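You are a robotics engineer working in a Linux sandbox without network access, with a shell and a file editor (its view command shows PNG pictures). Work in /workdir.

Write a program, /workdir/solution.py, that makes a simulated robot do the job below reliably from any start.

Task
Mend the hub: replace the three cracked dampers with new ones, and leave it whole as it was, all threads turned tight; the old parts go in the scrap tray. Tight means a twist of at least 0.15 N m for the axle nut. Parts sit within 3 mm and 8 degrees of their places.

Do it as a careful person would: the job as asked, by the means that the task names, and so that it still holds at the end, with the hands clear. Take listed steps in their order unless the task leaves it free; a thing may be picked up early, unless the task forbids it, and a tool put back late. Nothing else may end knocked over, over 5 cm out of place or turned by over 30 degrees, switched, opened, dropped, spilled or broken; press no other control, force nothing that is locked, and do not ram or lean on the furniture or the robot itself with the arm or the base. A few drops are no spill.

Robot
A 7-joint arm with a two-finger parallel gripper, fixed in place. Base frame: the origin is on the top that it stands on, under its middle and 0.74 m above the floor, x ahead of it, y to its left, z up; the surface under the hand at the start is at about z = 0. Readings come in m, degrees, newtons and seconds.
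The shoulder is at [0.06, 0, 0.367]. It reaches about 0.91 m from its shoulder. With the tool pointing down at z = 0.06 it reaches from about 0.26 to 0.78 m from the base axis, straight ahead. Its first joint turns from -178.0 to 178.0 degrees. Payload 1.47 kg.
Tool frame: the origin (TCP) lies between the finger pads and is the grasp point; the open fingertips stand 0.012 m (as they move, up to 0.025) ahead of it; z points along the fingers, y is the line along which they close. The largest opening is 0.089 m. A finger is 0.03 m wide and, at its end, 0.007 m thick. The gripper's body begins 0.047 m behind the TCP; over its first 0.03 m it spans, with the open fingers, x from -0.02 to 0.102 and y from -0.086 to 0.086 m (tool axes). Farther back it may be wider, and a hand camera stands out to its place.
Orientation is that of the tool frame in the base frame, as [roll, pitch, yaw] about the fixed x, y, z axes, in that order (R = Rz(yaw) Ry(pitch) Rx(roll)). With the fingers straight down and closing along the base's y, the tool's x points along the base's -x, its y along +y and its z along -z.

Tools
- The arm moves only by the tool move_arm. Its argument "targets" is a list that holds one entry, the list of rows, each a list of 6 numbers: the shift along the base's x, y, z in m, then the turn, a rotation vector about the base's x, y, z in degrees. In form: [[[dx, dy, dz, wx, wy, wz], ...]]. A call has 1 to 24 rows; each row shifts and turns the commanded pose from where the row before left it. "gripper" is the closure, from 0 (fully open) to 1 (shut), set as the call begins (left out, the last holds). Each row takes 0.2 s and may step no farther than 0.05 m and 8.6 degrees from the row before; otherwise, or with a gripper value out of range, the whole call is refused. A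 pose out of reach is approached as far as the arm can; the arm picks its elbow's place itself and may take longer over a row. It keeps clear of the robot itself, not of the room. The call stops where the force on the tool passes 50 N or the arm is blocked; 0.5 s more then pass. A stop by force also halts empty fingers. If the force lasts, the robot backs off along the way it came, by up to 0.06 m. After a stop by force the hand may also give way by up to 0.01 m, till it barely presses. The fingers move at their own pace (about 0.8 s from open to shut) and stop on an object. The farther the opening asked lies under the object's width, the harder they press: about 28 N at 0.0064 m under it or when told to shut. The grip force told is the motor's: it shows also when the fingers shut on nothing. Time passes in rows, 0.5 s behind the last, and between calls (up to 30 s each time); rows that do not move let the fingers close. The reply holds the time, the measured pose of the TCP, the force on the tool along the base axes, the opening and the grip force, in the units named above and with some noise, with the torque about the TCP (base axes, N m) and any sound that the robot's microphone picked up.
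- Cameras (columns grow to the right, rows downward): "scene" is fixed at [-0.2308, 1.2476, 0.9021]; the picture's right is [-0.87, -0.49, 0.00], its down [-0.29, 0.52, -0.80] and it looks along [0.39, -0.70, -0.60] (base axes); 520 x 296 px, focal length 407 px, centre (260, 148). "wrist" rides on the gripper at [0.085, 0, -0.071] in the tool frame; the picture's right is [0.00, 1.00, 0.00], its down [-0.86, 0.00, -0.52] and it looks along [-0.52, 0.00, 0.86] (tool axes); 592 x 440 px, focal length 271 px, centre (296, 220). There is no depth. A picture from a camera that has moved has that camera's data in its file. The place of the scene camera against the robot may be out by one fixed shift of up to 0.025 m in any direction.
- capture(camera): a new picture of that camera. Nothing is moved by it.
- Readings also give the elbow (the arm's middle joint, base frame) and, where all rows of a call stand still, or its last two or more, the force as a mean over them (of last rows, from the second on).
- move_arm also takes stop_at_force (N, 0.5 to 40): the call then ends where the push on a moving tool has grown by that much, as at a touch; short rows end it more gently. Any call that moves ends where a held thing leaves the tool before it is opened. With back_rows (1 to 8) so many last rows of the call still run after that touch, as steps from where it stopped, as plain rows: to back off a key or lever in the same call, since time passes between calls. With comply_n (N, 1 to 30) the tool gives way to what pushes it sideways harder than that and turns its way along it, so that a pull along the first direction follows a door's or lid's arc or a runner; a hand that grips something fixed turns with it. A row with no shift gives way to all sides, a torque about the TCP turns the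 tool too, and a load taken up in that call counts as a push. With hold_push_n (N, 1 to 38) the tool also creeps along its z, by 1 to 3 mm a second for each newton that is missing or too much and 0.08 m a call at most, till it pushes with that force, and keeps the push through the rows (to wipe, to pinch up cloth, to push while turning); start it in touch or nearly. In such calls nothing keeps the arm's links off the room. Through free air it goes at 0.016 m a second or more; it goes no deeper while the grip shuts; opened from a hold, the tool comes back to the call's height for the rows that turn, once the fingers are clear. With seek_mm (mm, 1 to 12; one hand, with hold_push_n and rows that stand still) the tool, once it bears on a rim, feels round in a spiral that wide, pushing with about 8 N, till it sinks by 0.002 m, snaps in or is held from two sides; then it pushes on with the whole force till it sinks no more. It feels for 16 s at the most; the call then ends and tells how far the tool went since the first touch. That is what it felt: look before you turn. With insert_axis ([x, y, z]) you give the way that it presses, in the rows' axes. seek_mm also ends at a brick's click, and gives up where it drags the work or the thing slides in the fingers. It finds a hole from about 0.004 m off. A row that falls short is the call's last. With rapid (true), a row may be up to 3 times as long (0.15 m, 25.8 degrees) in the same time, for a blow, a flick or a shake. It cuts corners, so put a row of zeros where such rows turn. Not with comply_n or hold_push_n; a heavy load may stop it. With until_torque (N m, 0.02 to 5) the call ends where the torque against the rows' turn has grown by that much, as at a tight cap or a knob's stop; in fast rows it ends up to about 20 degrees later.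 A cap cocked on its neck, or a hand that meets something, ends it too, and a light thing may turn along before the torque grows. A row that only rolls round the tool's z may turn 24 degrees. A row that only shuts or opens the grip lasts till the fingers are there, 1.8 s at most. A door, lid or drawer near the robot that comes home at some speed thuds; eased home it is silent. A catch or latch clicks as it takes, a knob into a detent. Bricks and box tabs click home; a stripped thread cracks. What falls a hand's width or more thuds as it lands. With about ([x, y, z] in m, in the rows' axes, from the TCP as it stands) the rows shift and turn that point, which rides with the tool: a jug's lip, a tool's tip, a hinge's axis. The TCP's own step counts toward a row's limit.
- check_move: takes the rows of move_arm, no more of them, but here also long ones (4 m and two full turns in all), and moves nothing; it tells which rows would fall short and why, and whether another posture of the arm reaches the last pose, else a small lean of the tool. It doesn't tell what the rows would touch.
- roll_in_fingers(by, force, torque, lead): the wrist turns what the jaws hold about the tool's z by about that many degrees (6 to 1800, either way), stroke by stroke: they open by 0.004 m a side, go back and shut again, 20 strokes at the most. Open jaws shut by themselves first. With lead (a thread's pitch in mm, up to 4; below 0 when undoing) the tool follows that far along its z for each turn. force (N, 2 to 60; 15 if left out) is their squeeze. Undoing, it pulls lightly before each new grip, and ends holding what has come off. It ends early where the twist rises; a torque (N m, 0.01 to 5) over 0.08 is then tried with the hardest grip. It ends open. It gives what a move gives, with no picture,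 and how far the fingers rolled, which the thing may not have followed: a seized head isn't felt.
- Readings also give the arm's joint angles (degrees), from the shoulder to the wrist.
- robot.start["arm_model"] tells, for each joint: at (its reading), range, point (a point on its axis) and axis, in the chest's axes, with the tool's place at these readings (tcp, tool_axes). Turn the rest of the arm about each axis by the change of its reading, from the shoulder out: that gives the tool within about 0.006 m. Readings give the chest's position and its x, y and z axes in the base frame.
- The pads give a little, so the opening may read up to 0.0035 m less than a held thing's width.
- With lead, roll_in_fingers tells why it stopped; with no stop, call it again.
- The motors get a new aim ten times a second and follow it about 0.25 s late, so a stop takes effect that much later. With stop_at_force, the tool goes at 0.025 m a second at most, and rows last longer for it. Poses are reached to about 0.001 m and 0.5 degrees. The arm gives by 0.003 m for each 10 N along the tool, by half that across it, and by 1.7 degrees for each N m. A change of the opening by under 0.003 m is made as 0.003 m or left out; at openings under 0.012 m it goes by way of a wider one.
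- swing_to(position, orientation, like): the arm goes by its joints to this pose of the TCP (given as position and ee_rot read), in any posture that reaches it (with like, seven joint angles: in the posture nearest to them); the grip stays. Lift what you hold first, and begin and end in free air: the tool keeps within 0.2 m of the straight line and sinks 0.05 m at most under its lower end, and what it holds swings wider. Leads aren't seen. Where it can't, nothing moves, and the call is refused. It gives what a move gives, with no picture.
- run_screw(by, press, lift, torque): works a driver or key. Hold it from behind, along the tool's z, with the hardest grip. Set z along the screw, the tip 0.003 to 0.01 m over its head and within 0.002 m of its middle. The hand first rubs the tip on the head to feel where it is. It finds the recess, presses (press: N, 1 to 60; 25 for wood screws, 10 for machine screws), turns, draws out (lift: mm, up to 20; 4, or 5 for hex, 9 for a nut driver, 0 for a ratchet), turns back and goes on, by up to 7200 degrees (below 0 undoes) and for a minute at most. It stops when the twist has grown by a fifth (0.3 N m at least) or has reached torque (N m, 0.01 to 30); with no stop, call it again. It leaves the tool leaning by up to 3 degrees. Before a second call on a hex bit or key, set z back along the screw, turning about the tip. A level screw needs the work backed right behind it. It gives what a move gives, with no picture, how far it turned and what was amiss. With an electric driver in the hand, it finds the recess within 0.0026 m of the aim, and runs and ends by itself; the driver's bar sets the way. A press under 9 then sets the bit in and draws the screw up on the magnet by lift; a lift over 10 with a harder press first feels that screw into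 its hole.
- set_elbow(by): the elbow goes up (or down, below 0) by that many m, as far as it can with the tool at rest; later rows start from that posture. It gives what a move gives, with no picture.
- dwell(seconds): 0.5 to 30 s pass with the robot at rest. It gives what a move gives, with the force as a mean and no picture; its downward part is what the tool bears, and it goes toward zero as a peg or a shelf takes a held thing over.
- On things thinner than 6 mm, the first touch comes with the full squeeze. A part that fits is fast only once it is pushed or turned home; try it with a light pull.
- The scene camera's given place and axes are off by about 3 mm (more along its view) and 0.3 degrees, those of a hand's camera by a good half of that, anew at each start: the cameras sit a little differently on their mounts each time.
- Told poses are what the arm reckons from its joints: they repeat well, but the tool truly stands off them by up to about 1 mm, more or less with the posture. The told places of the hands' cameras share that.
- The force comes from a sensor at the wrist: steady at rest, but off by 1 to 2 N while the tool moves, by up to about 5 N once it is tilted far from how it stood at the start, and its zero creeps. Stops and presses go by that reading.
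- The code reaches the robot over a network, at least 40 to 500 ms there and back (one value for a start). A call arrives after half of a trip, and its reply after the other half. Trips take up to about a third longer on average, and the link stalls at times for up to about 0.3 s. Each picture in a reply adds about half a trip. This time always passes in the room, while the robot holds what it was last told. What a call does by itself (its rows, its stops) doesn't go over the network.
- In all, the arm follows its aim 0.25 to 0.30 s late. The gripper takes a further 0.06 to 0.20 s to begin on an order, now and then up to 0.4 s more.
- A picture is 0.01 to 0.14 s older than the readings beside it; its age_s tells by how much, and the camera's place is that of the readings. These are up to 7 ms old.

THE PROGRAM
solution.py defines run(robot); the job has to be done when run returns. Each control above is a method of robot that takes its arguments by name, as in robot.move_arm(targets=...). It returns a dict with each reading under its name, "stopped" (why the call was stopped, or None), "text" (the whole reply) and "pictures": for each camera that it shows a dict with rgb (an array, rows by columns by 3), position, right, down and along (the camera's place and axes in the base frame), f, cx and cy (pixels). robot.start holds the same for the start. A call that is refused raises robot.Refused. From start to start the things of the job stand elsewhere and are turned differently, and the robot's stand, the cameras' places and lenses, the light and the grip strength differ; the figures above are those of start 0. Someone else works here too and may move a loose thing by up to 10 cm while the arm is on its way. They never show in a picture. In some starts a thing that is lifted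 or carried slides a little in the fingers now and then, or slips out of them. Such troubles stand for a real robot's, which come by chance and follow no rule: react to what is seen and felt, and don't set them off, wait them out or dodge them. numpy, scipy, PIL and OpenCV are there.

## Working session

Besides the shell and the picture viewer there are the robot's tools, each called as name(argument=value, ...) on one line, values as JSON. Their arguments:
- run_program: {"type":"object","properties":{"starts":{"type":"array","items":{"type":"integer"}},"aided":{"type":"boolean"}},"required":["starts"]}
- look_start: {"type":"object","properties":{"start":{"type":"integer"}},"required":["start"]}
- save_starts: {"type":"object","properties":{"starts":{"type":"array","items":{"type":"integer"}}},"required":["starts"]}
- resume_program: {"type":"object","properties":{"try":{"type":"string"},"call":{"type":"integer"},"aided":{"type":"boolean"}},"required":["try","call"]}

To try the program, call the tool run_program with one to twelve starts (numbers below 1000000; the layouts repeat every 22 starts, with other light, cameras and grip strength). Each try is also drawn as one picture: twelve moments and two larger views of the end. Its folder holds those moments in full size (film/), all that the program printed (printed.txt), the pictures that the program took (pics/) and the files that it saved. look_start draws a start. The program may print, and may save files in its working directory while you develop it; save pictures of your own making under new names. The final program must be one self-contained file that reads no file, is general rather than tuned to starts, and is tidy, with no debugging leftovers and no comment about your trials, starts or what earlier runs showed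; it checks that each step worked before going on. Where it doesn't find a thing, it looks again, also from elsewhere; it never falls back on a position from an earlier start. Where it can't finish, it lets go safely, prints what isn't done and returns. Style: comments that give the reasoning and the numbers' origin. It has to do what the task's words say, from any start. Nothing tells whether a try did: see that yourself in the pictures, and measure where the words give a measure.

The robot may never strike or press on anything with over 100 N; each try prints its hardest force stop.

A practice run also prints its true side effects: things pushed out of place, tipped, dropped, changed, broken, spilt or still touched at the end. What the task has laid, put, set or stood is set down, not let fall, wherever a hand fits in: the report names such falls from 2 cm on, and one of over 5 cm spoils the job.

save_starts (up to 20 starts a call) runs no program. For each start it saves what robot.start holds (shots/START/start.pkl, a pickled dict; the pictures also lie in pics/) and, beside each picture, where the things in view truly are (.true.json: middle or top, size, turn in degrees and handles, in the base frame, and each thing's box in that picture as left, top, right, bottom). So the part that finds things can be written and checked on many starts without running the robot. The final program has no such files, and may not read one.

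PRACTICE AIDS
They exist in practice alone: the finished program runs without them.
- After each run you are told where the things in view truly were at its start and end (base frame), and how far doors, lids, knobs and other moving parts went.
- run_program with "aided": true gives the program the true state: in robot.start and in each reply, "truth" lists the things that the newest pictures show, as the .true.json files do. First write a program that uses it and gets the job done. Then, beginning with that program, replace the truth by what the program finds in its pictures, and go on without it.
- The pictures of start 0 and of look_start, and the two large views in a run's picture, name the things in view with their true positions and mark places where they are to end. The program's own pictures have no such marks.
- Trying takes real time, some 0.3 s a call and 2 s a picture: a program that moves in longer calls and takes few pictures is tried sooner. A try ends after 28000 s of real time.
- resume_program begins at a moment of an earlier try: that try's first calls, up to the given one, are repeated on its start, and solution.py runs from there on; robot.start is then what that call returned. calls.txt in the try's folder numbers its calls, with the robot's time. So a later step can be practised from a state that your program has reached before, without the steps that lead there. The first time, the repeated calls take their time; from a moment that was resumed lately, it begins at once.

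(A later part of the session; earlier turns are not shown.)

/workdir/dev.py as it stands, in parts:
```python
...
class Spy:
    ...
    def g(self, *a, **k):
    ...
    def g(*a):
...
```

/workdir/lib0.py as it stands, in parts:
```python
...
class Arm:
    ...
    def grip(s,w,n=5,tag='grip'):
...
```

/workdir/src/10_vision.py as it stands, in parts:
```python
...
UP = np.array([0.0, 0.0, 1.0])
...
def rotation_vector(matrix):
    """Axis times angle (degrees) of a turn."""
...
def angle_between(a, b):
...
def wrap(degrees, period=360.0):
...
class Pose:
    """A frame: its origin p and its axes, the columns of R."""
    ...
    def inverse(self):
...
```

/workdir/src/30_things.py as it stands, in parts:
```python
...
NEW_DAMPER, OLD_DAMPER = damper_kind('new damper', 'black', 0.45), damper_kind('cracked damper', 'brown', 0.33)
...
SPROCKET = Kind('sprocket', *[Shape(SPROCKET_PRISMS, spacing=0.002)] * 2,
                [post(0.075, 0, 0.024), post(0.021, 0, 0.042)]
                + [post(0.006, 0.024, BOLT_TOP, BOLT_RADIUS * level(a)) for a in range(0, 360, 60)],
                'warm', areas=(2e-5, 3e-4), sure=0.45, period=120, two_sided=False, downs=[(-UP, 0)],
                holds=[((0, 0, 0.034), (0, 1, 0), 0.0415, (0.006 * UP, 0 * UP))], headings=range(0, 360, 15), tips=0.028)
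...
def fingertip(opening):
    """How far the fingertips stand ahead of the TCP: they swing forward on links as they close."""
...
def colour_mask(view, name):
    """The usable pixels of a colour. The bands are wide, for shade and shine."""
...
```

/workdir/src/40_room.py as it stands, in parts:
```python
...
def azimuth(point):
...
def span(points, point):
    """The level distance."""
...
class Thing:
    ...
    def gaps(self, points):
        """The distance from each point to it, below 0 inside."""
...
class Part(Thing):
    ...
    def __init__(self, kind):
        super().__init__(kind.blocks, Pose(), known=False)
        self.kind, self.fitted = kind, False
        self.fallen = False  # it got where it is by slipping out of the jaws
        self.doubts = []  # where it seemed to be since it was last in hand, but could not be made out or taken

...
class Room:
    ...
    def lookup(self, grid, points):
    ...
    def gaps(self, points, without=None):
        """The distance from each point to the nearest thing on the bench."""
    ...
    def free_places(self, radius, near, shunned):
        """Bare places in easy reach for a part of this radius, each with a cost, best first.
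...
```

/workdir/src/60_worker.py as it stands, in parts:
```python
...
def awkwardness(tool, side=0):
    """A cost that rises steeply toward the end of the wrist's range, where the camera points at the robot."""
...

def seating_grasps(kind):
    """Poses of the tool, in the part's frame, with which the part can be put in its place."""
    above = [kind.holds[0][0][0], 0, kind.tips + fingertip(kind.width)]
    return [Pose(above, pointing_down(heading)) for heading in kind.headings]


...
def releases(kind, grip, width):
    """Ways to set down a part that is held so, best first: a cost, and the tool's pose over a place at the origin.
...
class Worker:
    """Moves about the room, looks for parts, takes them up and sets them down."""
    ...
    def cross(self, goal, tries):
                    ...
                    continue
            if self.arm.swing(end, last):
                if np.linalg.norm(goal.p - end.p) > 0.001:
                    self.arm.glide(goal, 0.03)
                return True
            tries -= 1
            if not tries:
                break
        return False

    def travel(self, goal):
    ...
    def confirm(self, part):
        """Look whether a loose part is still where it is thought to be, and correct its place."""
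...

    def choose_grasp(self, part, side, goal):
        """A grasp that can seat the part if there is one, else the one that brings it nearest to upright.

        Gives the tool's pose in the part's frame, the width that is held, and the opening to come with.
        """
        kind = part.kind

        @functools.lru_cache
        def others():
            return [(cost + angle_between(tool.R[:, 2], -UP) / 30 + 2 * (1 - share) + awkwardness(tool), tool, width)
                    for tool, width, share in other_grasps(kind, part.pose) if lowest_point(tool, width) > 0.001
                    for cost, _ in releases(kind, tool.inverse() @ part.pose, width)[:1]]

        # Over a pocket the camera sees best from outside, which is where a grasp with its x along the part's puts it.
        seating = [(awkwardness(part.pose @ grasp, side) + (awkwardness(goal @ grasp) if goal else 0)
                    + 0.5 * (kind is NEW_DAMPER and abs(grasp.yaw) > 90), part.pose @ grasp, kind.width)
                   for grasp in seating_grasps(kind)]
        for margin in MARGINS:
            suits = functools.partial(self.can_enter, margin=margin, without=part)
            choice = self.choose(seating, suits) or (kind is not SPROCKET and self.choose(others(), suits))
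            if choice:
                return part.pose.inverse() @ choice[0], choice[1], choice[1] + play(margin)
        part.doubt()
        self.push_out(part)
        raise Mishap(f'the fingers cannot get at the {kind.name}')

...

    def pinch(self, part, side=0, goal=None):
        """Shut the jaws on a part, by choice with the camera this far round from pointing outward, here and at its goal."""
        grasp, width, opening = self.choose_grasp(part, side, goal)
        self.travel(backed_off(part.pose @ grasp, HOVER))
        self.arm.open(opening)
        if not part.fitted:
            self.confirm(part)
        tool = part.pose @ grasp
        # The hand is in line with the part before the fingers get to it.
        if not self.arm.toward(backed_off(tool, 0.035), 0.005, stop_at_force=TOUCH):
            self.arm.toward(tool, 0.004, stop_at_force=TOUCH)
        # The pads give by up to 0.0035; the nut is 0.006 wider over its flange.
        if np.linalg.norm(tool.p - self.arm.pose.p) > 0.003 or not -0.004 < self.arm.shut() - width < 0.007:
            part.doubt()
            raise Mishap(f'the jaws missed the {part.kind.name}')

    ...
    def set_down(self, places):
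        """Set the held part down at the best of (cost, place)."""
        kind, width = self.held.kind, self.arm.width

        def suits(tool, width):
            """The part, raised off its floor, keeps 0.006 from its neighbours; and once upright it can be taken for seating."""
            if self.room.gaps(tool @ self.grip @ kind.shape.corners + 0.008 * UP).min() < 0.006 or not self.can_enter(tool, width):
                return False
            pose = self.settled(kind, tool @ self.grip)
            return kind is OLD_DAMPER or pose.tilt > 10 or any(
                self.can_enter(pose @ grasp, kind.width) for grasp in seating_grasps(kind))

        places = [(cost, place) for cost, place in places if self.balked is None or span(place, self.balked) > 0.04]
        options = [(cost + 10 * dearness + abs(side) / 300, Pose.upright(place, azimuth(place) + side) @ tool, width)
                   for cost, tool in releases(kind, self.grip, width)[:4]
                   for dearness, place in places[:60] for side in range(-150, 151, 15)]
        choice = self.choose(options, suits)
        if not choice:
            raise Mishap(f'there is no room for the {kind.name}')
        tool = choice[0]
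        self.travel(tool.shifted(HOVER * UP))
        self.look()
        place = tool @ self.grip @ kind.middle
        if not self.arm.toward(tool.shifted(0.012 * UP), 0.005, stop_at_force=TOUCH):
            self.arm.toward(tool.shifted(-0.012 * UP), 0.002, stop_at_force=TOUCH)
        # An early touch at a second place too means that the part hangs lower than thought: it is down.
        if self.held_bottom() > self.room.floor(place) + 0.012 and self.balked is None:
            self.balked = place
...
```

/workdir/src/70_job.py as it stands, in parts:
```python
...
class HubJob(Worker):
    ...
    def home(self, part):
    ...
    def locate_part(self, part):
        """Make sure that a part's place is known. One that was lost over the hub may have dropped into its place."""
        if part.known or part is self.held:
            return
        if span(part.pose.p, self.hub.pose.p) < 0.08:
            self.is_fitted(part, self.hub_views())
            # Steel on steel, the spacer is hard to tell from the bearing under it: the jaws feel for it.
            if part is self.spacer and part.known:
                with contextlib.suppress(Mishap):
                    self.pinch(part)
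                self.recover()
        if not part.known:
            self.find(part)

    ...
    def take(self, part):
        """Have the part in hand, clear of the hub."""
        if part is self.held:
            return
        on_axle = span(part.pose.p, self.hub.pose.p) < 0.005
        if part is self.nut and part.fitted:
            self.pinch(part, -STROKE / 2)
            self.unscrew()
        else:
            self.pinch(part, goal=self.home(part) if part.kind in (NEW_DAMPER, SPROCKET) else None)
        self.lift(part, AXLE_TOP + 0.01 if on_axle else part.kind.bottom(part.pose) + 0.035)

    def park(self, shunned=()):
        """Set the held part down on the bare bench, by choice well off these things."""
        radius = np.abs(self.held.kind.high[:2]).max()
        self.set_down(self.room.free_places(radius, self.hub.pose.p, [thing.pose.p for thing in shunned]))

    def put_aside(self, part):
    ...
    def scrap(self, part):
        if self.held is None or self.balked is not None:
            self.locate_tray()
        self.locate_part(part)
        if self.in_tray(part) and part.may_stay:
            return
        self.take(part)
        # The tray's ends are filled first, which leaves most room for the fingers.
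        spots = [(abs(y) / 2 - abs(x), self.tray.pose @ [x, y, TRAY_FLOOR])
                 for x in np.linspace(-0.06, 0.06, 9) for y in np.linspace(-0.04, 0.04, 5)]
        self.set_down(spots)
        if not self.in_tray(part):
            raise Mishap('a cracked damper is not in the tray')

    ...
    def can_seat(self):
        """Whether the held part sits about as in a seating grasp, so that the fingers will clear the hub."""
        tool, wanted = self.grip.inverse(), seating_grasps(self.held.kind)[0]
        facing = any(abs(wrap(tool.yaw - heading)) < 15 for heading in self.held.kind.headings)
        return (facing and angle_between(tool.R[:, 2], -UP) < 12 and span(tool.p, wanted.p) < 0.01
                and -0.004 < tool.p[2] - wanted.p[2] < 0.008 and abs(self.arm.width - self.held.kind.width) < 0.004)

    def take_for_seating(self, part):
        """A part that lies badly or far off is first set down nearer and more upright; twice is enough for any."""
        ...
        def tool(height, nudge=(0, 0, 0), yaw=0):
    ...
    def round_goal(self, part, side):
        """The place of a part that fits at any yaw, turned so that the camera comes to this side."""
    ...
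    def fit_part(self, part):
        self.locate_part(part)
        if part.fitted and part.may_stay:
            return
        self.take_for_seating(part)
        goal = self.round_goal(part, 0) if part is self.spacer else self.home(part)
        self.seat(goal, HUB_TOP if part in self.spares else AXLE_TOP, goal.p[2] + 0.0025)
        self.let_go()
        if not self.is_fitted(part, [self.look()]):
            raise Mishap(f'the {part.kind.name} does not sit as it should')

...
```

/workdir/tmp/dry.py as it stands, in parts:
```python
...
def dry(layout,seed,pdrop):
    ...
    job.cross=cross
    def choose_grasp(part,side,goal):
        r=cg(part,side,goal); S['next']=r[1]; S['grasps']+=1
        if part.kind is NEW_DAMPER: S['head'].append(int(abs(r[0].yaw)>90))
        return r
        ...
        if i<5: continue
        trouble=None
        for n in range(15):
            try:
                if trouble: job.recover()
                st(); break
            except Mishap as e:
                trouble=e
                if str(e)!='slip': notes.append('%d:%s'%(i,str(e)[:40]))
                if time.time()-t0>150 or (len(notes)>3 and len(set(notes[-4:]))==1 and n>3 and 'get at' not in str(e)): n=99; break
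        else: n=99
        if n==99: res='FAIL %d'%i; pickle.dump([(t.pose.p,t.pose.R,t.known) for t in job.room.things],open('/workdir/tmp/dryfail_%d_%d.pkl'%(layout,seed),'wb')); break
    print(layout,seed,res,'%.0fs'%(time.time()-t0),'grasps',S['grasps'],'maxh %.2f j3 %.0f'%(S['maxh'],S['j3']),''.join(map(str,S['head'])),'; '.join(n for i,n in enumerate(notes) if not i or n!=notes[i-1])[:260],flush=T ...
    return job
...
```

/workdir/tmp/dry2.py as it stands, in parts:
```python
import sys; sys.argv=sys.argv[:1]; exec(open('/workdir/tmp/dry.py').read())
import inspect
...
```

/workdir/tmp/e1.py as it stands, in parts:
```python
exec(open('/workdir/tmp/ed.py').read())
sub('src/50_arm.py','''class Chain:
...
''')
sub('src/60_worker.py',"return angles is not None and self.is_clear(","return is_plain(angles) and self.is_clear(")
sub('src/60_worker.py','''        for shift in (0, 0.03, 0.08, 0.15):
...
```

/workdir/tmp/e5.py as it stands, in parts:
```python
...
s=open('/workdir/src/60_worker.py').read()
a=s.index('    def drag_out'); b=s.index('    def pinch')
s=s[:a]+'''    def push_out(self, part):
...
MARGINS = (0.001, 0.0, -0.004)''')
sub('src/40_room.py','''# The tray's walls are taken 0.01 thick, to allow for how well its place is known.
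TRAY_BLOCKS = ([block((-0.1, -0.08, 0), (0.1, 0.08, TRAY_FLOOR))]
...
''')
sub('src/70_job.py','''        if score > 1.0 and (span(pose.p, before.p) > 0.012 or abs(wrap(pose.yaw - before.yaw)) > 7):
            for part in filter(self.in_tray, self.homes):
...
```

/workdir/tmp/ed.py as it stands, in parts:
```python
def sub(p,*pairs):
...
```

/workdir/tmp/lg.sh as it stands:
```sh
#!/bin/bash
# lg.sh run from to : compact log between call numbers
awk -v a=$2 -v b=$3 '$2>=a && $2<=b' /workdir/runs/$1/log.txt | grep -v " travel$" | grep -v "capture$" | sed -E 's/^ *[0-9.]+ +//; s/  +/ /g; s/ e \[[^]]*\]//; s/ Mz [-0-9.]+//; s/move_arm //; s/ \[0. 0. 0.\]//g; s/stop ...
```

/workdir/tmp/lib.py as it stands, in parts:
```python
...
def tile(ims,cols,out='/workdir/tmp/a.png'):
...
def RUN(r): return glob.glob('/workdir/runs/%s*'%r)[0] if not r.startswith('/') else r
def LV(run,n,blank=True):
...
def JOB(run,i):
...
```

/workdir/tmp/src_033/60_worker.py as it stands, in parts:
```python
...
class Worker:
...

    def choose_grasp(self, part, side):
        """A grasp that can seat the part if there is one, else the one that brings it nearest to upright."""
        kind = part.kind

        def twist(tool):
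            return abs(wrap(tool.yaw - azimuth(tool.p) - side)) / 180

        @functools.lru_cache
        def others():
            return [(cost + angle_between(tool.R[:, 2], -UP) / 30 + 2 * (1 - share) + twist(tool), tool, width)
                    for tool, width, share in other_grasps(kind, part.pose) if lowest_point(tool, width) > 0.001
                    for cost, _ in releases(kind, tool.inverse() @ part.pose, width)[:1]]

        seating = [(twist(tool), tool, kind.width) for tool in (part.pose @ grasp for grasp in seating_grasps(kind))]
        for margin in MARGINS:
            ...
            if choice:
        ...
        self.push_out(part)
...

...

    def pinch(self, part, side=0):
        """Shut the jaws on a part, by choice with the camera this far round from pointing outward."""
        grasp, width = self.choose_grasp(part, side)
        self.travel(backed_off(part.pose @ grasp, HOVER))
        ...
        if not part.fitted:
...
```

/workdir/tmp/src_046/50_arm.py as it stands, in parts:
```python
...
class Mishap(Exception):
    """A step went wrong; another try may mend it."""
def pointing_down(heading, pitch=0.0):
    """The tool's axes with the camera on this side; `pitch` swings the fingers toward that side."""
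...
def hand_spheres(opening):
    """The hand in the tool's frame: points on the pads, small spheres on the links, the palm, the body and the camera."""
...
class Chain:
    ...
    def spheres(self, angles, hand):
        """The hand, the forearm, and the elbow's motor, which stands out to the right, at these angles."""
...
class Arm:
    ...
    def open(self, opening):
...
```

```bash
cd /workdir; cat > tmp/e.py <<'E'
exec(open('/workdir/tmp/ed.py').read())
sub('src/60_worker.py','''def seating_grasps(kind):
    """Poses of the tool, in the part's frame, with which the part can be put in its place."""
    above = [kind.holds[0][0][0], 0, kind.tips + fingertip(kind.width)]
    return [Pose(above, pointing_down(heading)) for heading in kind.headings]
''','''def seating_grasps(part):
    """Poses of the tool, in the part's frame, with which the part can be put in its place; each with a cost."""
    kind = part.kind
    above = [kind.holds[0][0][0], 0, kind.tips + fingertip(kind.width)]
    for heading in kind.headings:
        grasp = Pose(above, pointing_down(heading))
        cost = awkwardness(part.goal @ grasp) if part.goal else 0
        # From 1.5 on, at 150 degrees, the wrist is at its end. Over a pocket the camera sees best from outside.
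        if cost < 1.5:
            yield cost + 0.5 * (kind is NEW_DAMPER and heading != 0), grasp
''')
sub('src/60_worker.py','def choose_grasp(self, part, side, goal):','def choose_grasp(self, part, side):')
sub('src/60_worker.py','''        # Over a pocket the camera sees best from outside, which is where a grasp with its x along the part's puts it.
        seating = [(awkwardness(part.pose @ grasp, side) + (awkwardness(goal @ grasp) if goal else 0)
                    + 0.5 * (kind is NEW_DAMPER and abs(grasp.yaw) > 90), part.pose @ grasp, kind.width)
                   for grasp in seating_grasps(kind)]
''','''        seating = [(cost + awkwardness(part.pose @ grasp, side), part.pose @ grasp, kind.width)
                   for cost, grasp in seating_grasps(part)]
''')
sub('src/60_worker.py','''    def pinch(self, part, side=0, goal=None):
        """Shut the jaws on a part, by choice with the camera this far round from pointing outward, here and at its goal."""
        grasp, width, opening = self.choose_grasp(part, side, goal)''','''    def pinch(self, part, side=0):
        """Shut the jaws on a part, by choice with the camera this far round from pointing outward."""
        grasp, width, opening = self.choose_grasp(part, side)''')
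sub('src/60_worker.py','for grasp in seating_grasps(kind))','for _, grasp in seating_grasps(self.held))')
sub('src/40_room.py','''        self.fallen = False  #''','''        self.goal = None  # the pose that it is to be seated in, if its yaw there is not free
        self.fallen = False  #''')
sub('src/70_job.py','''            self.pinch(part, goal=self.home(part) if part.kind in (NEW_DAMPER, SPROCKET) else None)''','''            self.pinch(part)''')
sub('src/70_job.py','''        tool, wanted = self.grip.inverse(), seating_grasps(self.held.kind)[0]
        facing = any(abs(wrap(tool.yaw - heading)) < 15 for heading in self.held.kind.headings)
        return (facing and angle_between(tool.R[:, 2], -UP) < 12 and span(tool.p, wanted.p) < 0.01
                and -0.004 < tool.p[2] - wanted.p[2] < 0.008 and abs(self.arm.width - self.held.kind.width) < 0.004)
''','''        tool = self.grip.inverse()
        return (angle_between(tool.R[:, 2], -UP) < 12 and abs(self.arm.width - self.held.kind.width) < 0.004
                and any(abs(wrap(tool.yaw - grasp.yaw)) < 15 and span(tool.p, grasp.p) < 0.01
                        and -0.004 < tool.p[2] - grasp.p[2] < 0.008 for _, grasp in seating_grasps(self.held)))
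''')
sub('src/70_job.py','''        self.take_for_seating(part)
        goal = self.round_goal(part, 0) if part is self.spacer else self.home(part)
''','''        part.goal = None if part is self.spacer else self.home(part)
        self.take_for_seating(part)
        goal = part.goal or self.round_goal(part, 0)
''')
sub('tmp/dry.py','''def choose_grasp(part,side,goal):
        r=cg(part,side,goal)''','''def choose_grasp(part,side):
        r=cg(part,side)''')
E
python3 tmp/e.py; cat tmp/dry_more.py 2>/dev/null; (timeout 560 python3 tmp/dry.py 0 "[1,2]" > tmp/d1.txt 2>&1 &  timeout 400 python3 tmp/dry.py 0.15 "[5,6]" > tmp/d2.txt 2>&1; wait); wc -l tmp/d1.txt tmp/d2.txt; grep -hE "FAIL|LEG|NOWAY|IK|Error|[0-9]:" tmp/d1.txt tmp/d2.txt | cut -c1-260; cut -c1-70 tmp/d1.txt | sort -k10 -n | tail -8;  cut -c1-70 tmp/d1.txt | sort -k6 -n | tail -4
```

```text
  34 tmp/d1.txt
  23 tmp/d2.txt
  57 total
9 509 FAIL 11 38s grasps 7 maxh 0.16 j3 5  DROP cracked damper t0 z60; 11:there is no room for the cracked damper
0 600 ok 27s grasps 26 maxh 0.16 j3 81 01000 DROP axle nut t105 z13; DROP cracked damper t90 z50; DROP new damper t90 z28; 17:the axle nut will not come upright; DROP axle nut t0 z0
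10 210 ok 13s grasps 13 maxh 0.16 j3 39 0010 
4 104 ok 12s grasps 14 maxh 0.16 j3 46 10001 
4 204 ok 14s grasps 14 maxh 0.16 j3 46 10001 
11 111 ok 7s grasps 12 maxh 0.16 j3 49 001 
11 211 ok 7s grasps 12 maxh 0.16 j3 49 001 
16 216 ok 8s grasps 13 maxh 0.17 j3 50 0001 
2 102 ok 9s grasps 14 maxh 0.16 j3 66 01100 
2 202 ok 9s grasps 14 maxh 0.16 j3 66 01100 
5 105 ok 13s grasps 14 maxh 0.16 j3 1 00111 
5 205 ok 13s grasps 14 maxh 0.16 j3 1 00111 
8 108 ok 11s grasps 15 maxh 0.16 j3 34 011101 
8 208 ok 11s grasps 15 maxh 0.16 j3 34 011101 
```

```bash
cd /workdir; cat > tmp/t1.py <<'E'
import sys; sys.argv=['x']
exec(open('/workdir/tmp/dry.py').read())
job=dry(9,509,0.15)
print('grip',job.grip.p.round(3),rotation_vector(job.grip.R).round(),job.arm.width,[(round(c,1),round(angle_between(t.R[:,2],-UP))) for c,t in releases(job.held.kind,job.grip,job.arm.width)])
print([(job.tray.pose.inverse()@p.middle).round(3) for p in job.cracked if p.known], job.tray.pose.p)
_t=Worker.travel
def tr(s,g):
    _t(s,g)
    if abs(s.arm.joints[2])>50: print('odd',g.p.round(3),round(wrap(g.yaw-azimuth(g.p))),round(angle_between(g.R[:,2],-UP)),s.held and s.held.kind.name,s.arm.joints.round())
Worker.travel=tr
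dry(2,102,0)
E
python3 tmp/t1.py
```

```text
9 509 FAIL 11 39s grasps 7 maxh 0.16 j3 5  DROP cracked damper t0 z60; 11:there is no room for the cracked damper
grip [-0.004  0.     0.027] [ 127. -127.   -0.] 0.0275 [(0.0, 0), (np.float64(1.3), 10), (np.float64(1.3), 10), (np.float64(2.7), 20), (np.float64(2.7), 20), (np.float64(4.0), 30), (np.float64(4.0), 30)]
[array([ 0.06 , -0.   ,  0.016]), array([ 0.015, -0.   ,  0.016])] [ 0.27969631 -0.7283087   0.        ]
2 102 ok 10s grasps 14 maxh 0.16 j3 66 01100 
```

```bash
cd /workdir; cat > tmp/e.py <<'E'
exec(open('/workdir/tmp/ed.py').read())
sub('src/60_worker.py','''        """Set the held part down at the best of (cost, place)."""''','''        """Set the held part down at the best of (cost, place). Tells whether there was room at any."""''')
sub('src/60_worker.py','releases(kind, self.grip, width)[:4]','releases(kind, self.grip, width)[:7]')
sub('src/60_worker.py','''            raise Mishap(f'there is no room for the {kind.name}')
''','''            return False
''')
sub('src/60_worker.py','''        self.confirm(part)

    def recover''','''        self.confirm(part)
        return True

    def recover''')
sub('src/70_job.py','''        self.set_down(self.room.free_places(radius, self.hub.pose.p, [thing.pose.p for thing in shunned]))
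''','''        if not self.set_down(self.room.free_places(radius, self.hub.pose.p, [thing.pose.p for thing in shunned])):
            raise Mishap(f'there is no room for the {self.held.kind.name}')
''')
sub('src/70_job.py','''        self.set_down(spots)
''','''        if not self.set_down(spots):
            # Taken anew from the open bench, it can be held another way.
            self.park()
''')
sub('tmp/dry.py',"if str(e)!='slip'","if str(e)!='slip' and 'upright' not in str(e)")
E
python3 tmp/e.py; python3 tmp/dry.py 0.15 "[5]" "[9]"; ./build.sh
```

```text
9 509 ok 16s grasps 14 maxh 0.16 j3 31 100 DROP cracked damper t90 z19; DROP sprocket t0 z0
2093 solution.py
```

run_program(starts=[1001,66,1024,1039,1082,1031,1056,1099], aided=true)

```text
start 1001: the program ran to its end; ended at 913 s after 481 calls; force stops 0; side effects: none; picture: runs/047_start1001/film.png
truly, at the start (base frame, m): rear hub middle [0.26, 0.339, 0.066], turned -95.0 degrees; rear sprocket middle [0.26, 0.339, 0.077], turned -5.0 degrees; spacer collar middle [0.26, 0.339, 0.106], turned -95.0 degrees; new damper middle [0.243, 0.556, 0.021], turned 117.0 degrees; new damper middle [0.23, 0.627, 0.021], turned 53.0 degrees; new damper middle [0.296, 0.486, 0.021], turned -177.0 degrees; axle nut middle [0.26, 0.339, 0.12], turned -95.0 degrees; hub scrap top [0.209, 0.144, 0.004], turned -93.0 degrees
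truly, at the end (base frame, m): rear hub middle [0.26, 0.339, 0.066], turned -95.0 degrees; rear sprocket middle [0.26, 0.339, 0.077], turned -6.0 degrees; axle nut middle [0.26, 0.339, 0.12], turned 93.0 degrees; cracked damper middle [0.232, 0.203, 0.016], turned 79.0 degrees; cracked damper middle [0.229, 0.114, 0.016], turned 34.0 degrees; cracked damper middle [0.188, 0.174, 0.016], turned -172.0 degrees; hub scrap top [0.209, 0.144, 0.004], turned -93.0 degrees; scrap tray middle [0.209, 0.144, 0.018], turned -93.0 degrees; leaflet middle [0.513, 0.331, 0.133], turned -88.0 degrees
MENDED
DROP new damper z137 r45; DROP new damper z95 r109; DROP sprocket z143 r113

start 66: the program ran to its end; ended at 953 s after 442 calls; force stops 0; side effects: none; picture: runs/047_start66/film.png
truly, at the start (base frame, m): rear hub middle [0.362, 0.386, 0.066], turned -66.0 degrees; rear sprocket middle [0.362, 0.386, 0.077], turned 24.0 degrees; spacer collar middle [0.362, 0.386, 0.106], turned -66.0 degrees; new damper middle [0.288, 0.71, 0.021], turned 57.0 degrees; new damper middle [0.337, 0.62, 0.021], turned 149.0 degrees; new damper middle [0.244, 0.52, 0.021], turned 171.0 degrees; axle nut middle [0.362, 0.386, 0.12], turned -66.0 degrees; hub scrap top [0.289, 0.18, 0.004], turned -94.0 degrees
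truly, at the end (base frame, m): rear hub middle [0.362, 0.386, 0.066], turned -66.0 degrees; rear sprocket middle [0.363, 0.386, 0.077], turned 23.0 degrees; spacer collar middle [0.363, 0.387, 0.106], turned -71.0 degrees; axle nut middle [0.362, 0.386, 0.12], turned 147.0 degrees; cracked damper middle [0.294, 0.241, 0.016], turned 76.0 degrees; cracked damper middle [0.286, 0.134, 0.016], turned 31.0 degrees; cracked damper middle [0.291, 0.195, 0.016], turned -125.0 degrees; hub scrap top [0.289, 0.18, 0.004], turned -94.0 degrees; scrap tray middle [0.289, 0.18, 0.018], turned -94.0 degrees; leaflet middle [0.575, 0.39, 0.133], turned -90.0 degrees
MENDED
DROP new damper z106 r67; DROP sprocket z125 r205

start 1024: the program ran to its end; ended at 828 s after 456 calls; force stops 0; side effects: none; picture: runs/047_start1024/film.png
truly, at the start (base frame, m): rear hub middle [0.289, 0.358, 0.066], turned -102.0 degrees; rear sprocket middle [0.289, 0.358, 0.077], turned -12.0 degrees; spacer collar middle [0.289, 0.358, 0.106], turned -102.0 degrees; new damper middle [0.288, 0.697, 0.021], turned -41.0 degrees; new damper middle [0.319, 0.615, 0.021], turned -15.0 degrees; new damper middle [0.405, 0.557, 0.021], turned 57.0 degrees; axle nut middle [0.289, 0.358, 0.12], turned -102.0 degrees; hub scrap top [0.287, 0.155, 0.004], turned -87.0 degrees
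truly, at the end (base frame, m): rear hub middle [0.289, 0.358, 0.066], turned -102.0 degrees; rear sprocket middle [0.29, 0.359, 0.077], turned -12.0 degrees; spacer collar middle [0.289, 0.358, 0.106], turned -51.0 degrees; axle nut middle [0.289, 0.358, 0.12], turned -28.0 degrees; cracked damper middle [0.284, 0.199, 0.016], turned 41.0 degrees; cracked damper middle [0.31, 0.095, 0.016], turned 66.0 degrees; cracked damper middle [0.268, 0.17, 0.016], turned -141.0 degrees; hub scrap top [0.287, 0.155, 0.004], turned -87.0 degrees; scrap tray middle [0.287, 0.155, 0.018], turned -87.0 degrees; leaflet middle [0.567, 0.364, 0.133], turned -93.0 degrees
MENDED
DROP spacer z146 r119; 651s #361 pinch: the jaws missed the axle nut

start 1039: the program ran to its end; ended at 698 s after 403 calls; force stops 0; side effects: none; picture: runs/047_start1039/film.png
truly, at the start (base frame, m): rear hub middle [0.363, 0.488, 0.066], turned -69.0 degrees; rear sprocket middle [0.363, 0.488, 0.077], turned 21.0 degrees; spacer collar middle [0.363, 0.488, 0.106], turned -69.0 degrees; new damper middle [0.294, 0.785, 0.021], turned -105.0 degrees; new damper middle [0.331, 0.618, 0.021], turned 138.0 degrees; new damper middle [0.239, 0.707, 0.021], turned 155.0 degrees; axle nut middle [0.363, 0.488, 0.12], turned -69.0 degrees; hub scrap top [0.275, 0.258, 0.004], turned -89.0 degrees; scrap tray middle [0.275, 0.258, 0.018], turned -89.0 degrees; leaflet middle [0.575, 0.49, 0.133], turned -90.0 degrees
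truly, at the end (base frame, m): rear hub middle [0.363, 0.488, 0.066], turned -69.0 degrees; rear sprocket middle [0.363, 0.489, 0.077], turned 20.0 degrees; axle nut middle [0.363, 0.488, 0.12], turned 153.0 degrees; cracked damper middle [0.278, 0.199, 0.016], turned 58.0 degrees; cracked damper middle [0.275, 0.317, 0.016], turned 86.0 degrees; cracked damper middle [0.318, 0.216, 0.016], turned -140.0 degrees; hub scrap top [0.275, 0.258, 0.004], turned -89.0 degrees; scrap tray middle [0.275, 0.258, 0.018], turned -89.0 degrees; leaflet middle [0.575, 0.49, 0.133], turned -90.0 degrees
MENDED

start 1082: the program ran to its end; ended at 814 s after 465 calls; force stops 0; side effects: none; picture: runs/047_start1082/film.png
truly, at the start (base frame, m): rear hub middle [0.561, 0.104, 0.066], turned -154.0 degrees; rear sprocket middle [0.561, 0.104, 0.077], turned -64.0 degrees; spacer collar middle [0.561, 0.104, 0.106], turned -154.0 degrees; new damper middle [0.783, 0.329, 0.021], turned -66.0 degrees; new damper middle [0.643, 0.259, 0.021], turned -167.0 degrees; new damper middle [0.707, 0.338, 0.021], turned 161.0 degrees; axle nut middle [0.561, 0.104, 0.12], turned -154.0 degrees; hub scrap top [0.378, -0.011, 0.004], turned -139.0 degrees; scrap tray middle [0.378, -0.011, 0.018], turned -139.0 degrees
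truly, at the end (base frame, m): rear hub middle [0.561, 0.104, 0.066], turned -154.0 degrees; rear sprocket middle [0.561, 0.103, 0.077], turned -65.0 degrees; cracked damper middle [0.383, 0.028, 0.016], turned 6.0 degrees; cracked damper middle [0.331, -0.048, 0.016], turned 6.0 degrees; cracked damper middle [0.419, 0.034, 0.016], turned -174.0 degrees; hub scrap top [0.373, -0.006, 0.004], turned -137.0 degrees; scrap tray middle [0.373, -0.006, 0.018], turned -137.0 degrees; leaflet middle [0.788, -0.046, 0.133], turned -131.0 degrees
MENDED
DROP sprocket z161 r99; DROP axle nut z135 r28

start 1031: the program ran to its end; ended at 17 s after 9 calls; force stops 0; side effects: none; picture: runs/047_start1031/film.png
truly, at the start (base frame, m): rear hub middle [0.22, 0.49, 0.066], turned -120.0 degrees; rear sprocket middle [0.22, 0.49, 0.077], turned -30.0 degrees; spacer collar middle [0.22, 0.49, 0.106], turned -120.0 degrees; new damper middle [0.427, 0.59, 0.021], turned 10.0 degrees; new damper middle [0.573, 0.562, 0.019], turned 6.0 degrees; new damper middle [0.475, 0.544, 0.021], turned 108.0 degrees; axle nut middle [0.22, 0.49, 0.12], turned -120.0 degrees; hub scrap top [0.11, 0.307, 0.004], turned -130.0 degrees; scrap tray middle [0.11, 0.307, 0.018], turned -130.0 degrees
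truly, at the end (base frame, m): rear hub middle [0.22, 0.49, 0.066], turned -120.0 degrees; rear sprocket middle [0.22, 0.49, 0.077], turned -30.0 degrees; spacer collar middle [0.22, 0.49, 0.106], turned -120.0 degrees; new damper middle [0.427, 0.59, 0.021], turned 10.0 degrees; new damper middle [0.573, 0.562, 0.019], turned 6.0 degrees; new damper middle [0.475, 0.544, 0.021], turned 108.0 degrees; axle nut middle [0.22, 0.49, 0.12], turned -120.0 degrees; hub scrap top [0.11, 0.307, 0.004], turned -130.0 degrees
STOPPED at step 1 measure the hub : the arm finds no way
#8 NOWAY; 11s #8 measure_hub: the arm finds no way; #8 NOWAY; 11s #8 measure_hub: the arm finds no way; #8 NOWAY; 11s #8 measure_hub: the arm finds no way; #8 NOWAY; 11s #8 measure_hub: the arm finds no way; #8 NOWAY; 11s #8 measure_hub: the arm finds no way; #8 NOWAY; 11s #8 measure_hub: the arm finds no way; #8 NOWAY; 11s #8 measure_hub: the arm finds no way; #8 NOWAY; 11s #8 measure_hub: the arm finds no way; #8 NOWAY; 11s #8 measure_hub: the arm finds no way; #8 NOWAY; 11s #8 measure_hub: th

start 1056: the program ran to its end; ended at 681 s after 388 calls; force stops 0; side effects: none; picture: runs/047_start1056/film.png
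truly, at the start (base frame, m): rear hub middle [0.362, 0.386, 0.066], turned -66.0 degrees; rear sprocket middle [0.362, 0.386, 0.077], turned 24.0 degrees; new damper middle [0.288, 0.71, 0.021], turned 57.0 degrees; new damper middle [0.337, 0.62, 0.021], turned 149.0 degrees; new damper middle [0.244, 0.52, 0.021], turned 171.0 degrees; axle nut middle [0.362, 0.386, 0.12], turned -66.0 degrees; hub scrap top [0.289, 0.18, 0.004], turned -94.0 degrees; leaflet middle [0.575, 0.39, 0.133], turned -90.0 degrees; scrap tray middle [0.289, 0.18, 0.018], turned -94.0 degrees; parts board middle [0.29, 0.615, 0.005], turned -90.0 degrees
truly, at the end (base frame, m): rear hub middle [0.362, 0.386, 0.066], turned -66.0 degrees; rear sprocket middle [0.363, 0.387, 0.077], turned 24.0 degrees; axle nut middle [0.362, 0.386, 0.12], turned 146.0 degrees; cracked damper middle [0.295, 0.24, 0.016], turned 76.0 degrees; cracked damper middle [0.287, 0.137, 0.016], turned 31.0 degrees; cracked damper middle [0.291, 0.197, 0.016], turned -124.0 degrees; hub scrap top [0.289, 0.18, 0.004], turned -94.0 degrees; scrap tray middle [0.289, 0.18, 0.018], turned -94.0 degrees; leaflet middle [0.575, 0.39, 0.133], turned -90.0 degrees
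MENDED

start 1099: the program ran to its end; ended at 916 s after 482 calls; force stops 0; side effects: none; picture: runs/047_start1099/film.png
truly, at the start (base frame, m): rear hub middle [0.502, 0.167, 0.066], turned -106.0 degrees; rear sprocket middle [0.502, 0.167, 0.077], turned -16.0 degrees; spacer collar middle [0.502, 0.167, 0.106], turned -106.0 degrees; new damper middle [0.646, 0.296, 0.021], turned -87.0 degrees; new damper middle [0.69, 0.158, 0.012], turned 59.0 degrees; new damper middle [0.746, 0.344, 0.021], turned -101.0 degrees; axle nut middle [0.502, 0.167, 0.12], turned -106.0 degrees; hub scrap top [0.362, 0.0, 0.004], turned -134.0 degrees; scrap tray middle [0.362, 0.0, 0.018], turned -134.0 degrees; leaflet middle [0.742, -0.035, 0.133], turned -130.0 degrees
truly, at the end (base frame, m): rear hub middle [0.502, 0.167, 0.066], turned -106.0 degrees; rear sprocket middle [0.502, 0.167, 0.077], turned -17.0 degrees; spacer collar middle [0.502, 0.167, 0.106], turned -101.0 degrees; axle nut middle [0.502, 0.167, 0.12], turned 115.0 degrees; cracked damper middle [0.321, -0.044, 0.016], turned 20.0 degrees; cracked damper middle [0.405, 0.042, 0.016], turned 37.0 degrees; cracked damper middle [0.374, 0.01, 0.016], turned -163.0 degrees; hub scrap top [0.362, 0.0, 0.004], turned -134.0 degrees; scrap tray middle [0.362, 0.0, 0.018], turned -134.0 degrees; leaflet middle [0.742, -0.035, 0.133], turned -130.0 degrees
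MENDED
DROP axle nut z22 r158; 415s #222 pinch: the jaws missed the new damper; 460s #244 seat: the part slipped
```

```bash
cd /workdir; tmp/lg.sh 047_start1031 0 9 160 | head -16; cat > tmp/t1.py <<'E'
exec(open('/workdir/tmp/lib.py').read())
job=JOB('047_start1031',1); r=job.room
sp=job.arm.chain.spheres(job.arm.joints,hand_spheres(0.089)); L=r.leaflet.pose.inverse()@sp[:,:3]
bad=(L[:,1]>0.1)&(r.lookup(r.to_edge,sp)<=sp[:,3]); print(r.leaflet.pose.p,r.leaflet.pose.yaw,bad.sum(),sp[bad][:3].round(2),L[bad][:3].round(2))
ims=[]
for run in ('047_start1031','034_start57','027_start38','033_start53'):
    job=JOB(run,1 if run[:3]=='047' else 5); r=job.room
    im=np.dstack([r.bare*255,(r.to_edge>0)*128,(r.gaps(r.cells.reshape(-1,3)+0.004*UP)<0).reshape(r.bare.shape)*255]).astype('u1')
    if run[:3]=='047':
        for s in sp: cv2.circle(im,tuple(((s[:2]-r.CORNER)/r.CELL).astype(int).tolist()),int(s[3]/r.CELL),(255,255,255),1)
    ims.append(im[::-1].copy())
fs=[cv2.resize(LV('047_start1031',n).rgb[:,:,::-1],(390,390*440//592)) for n in sorted(int(os.path.basename(f)[1:5]) for f in glob.glob(RUN('047_start1031')+'/v*.pkl'))[:4]]
cv2.imwrite('tmp/a.png',np.vstack([np.hstack(ims),np.hstack(fs)]))
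E
python3 tmp/t1.py
```

```text
0 #### STEP 0 find the things
0 survey
1 . swing_to dq=2 q=[102, -33, 2, 133, 2, 45, -2] -> [-53.8 425.2 500.4] F[-1.8, 0.4, -0.8] w 0.089 ff 0.1 
3 . swing_to dq=0 q=[34, -33, 0, 133, 1, 45, -1] -> [421.2 251.6 499.7] F[-0.3, -0.1, -1.5] w 0.089 ff 0.0 
5 . swing_to dq=1 q=[68, -33, 1, 133, 1, 45, -1] -> [212.1 412.5 499.9] F[-1.4, 0.0, -1.5] w 0.089 ff 0.1 
7 . swing_to dq=2 q=[102, -33, 2, 133, 2, 45, -1] -> [-52.5 425.1 500.5] F[-1.8, 0.3, -1.0] w 0.089 ff 0.1 
8 find_tray (109.8 307.8 0.0 | y50.9 t0.0) score 0.94
8 find_board (426.3 582.8 0.0 | y44.6 t0.0) score 0.88
8 find_leaflet (395.3 347.3 0.0 | y-133.7 t0.0) score 0.86
8 #### STEP 1 measure the hub
8 measure_hub
8 NO WAY (220.3 488.8 300.0 | y71.8 t180.0)
8 NO WAY (-52.7 425.3 380.0 | y104.8 t180.0)
8 MISHAP the arm finds no way
8 recover
8 measure_hub
[0.3952848  0.34725923 0.        ] -133.70000000000002 1 [[ 0.14 -0.1   0.64  0.06]] [[0.5  0.12 0.64]]
```

View /workdir/tmp/a.png

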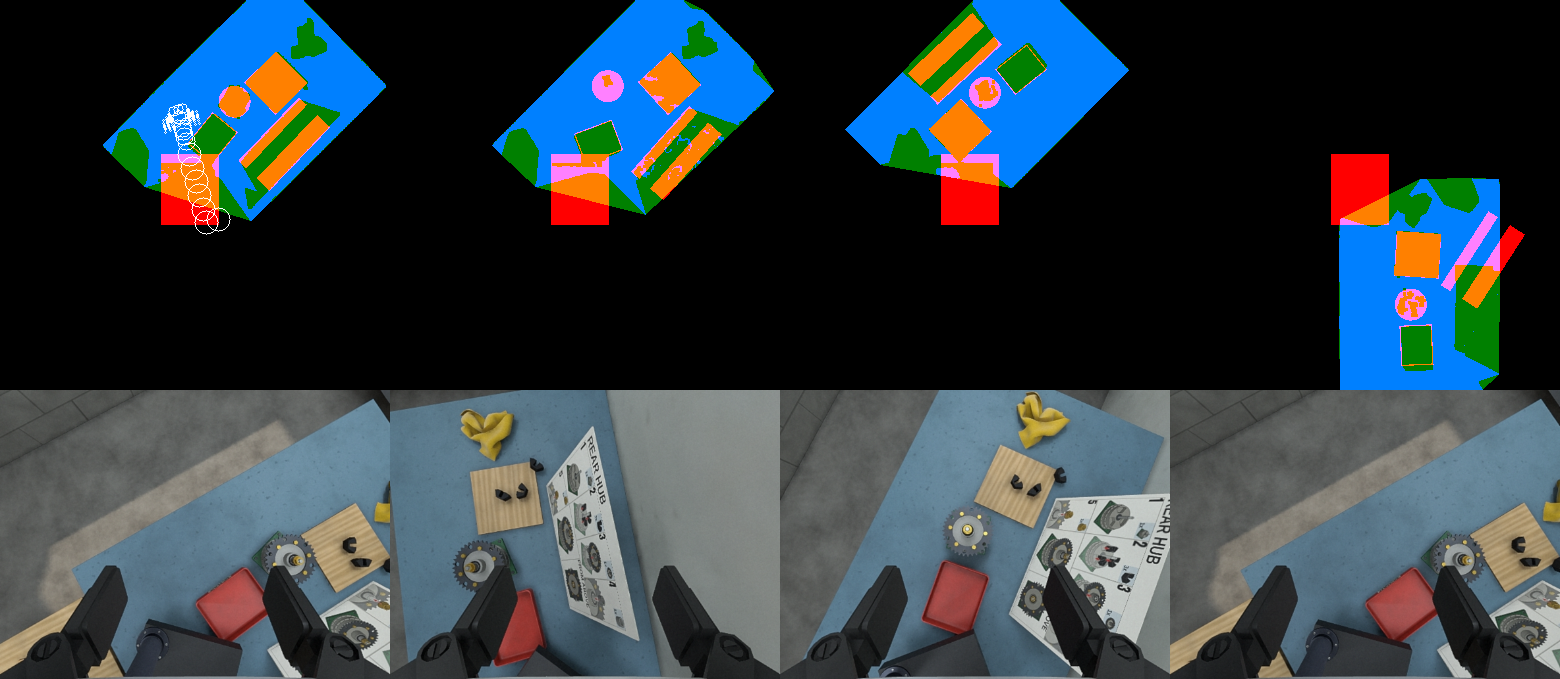

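```bash
cd /workdir; cat > tmp/t1.py <<'E'
exec(open('/workdir/tmp/lib.py').read())
ims=[]
for run in ('033_start53',):
    job=JOB(run,5); print(job.room.leaflet.pose.p,job.room.leaflet.pose.yaw,job.hub.pose.p)
    for n in sorted(int(os.path.basename(f)[1:5]) for f in glob.glob(RUN(run)+'/v*.pkl'))[:4]:
        v=LV(run,n); im=np.clip(v.plain,0,255).astype('u1')[:,:,::-1].copy(); im[colour_mask(v,'white')]//=np.array([3,1,3],'u1'); ims.append(cv2.resize(im,None,fx=.7,fy=.7))
        print([ (t['name'],t.get('centre'),t.get('yaw'),t.get('size')) for t in v.d['truth'] or [] if 'leaflet' in t['name']])
tile(ims,4)
E
python3 tmp/t1.py
```

```text
[ 0.52669631 -0.2473087   0.        ] -122.8 [ 0.25204382 -0.52535837  0.        ]
[]
[]
[]
[]
```

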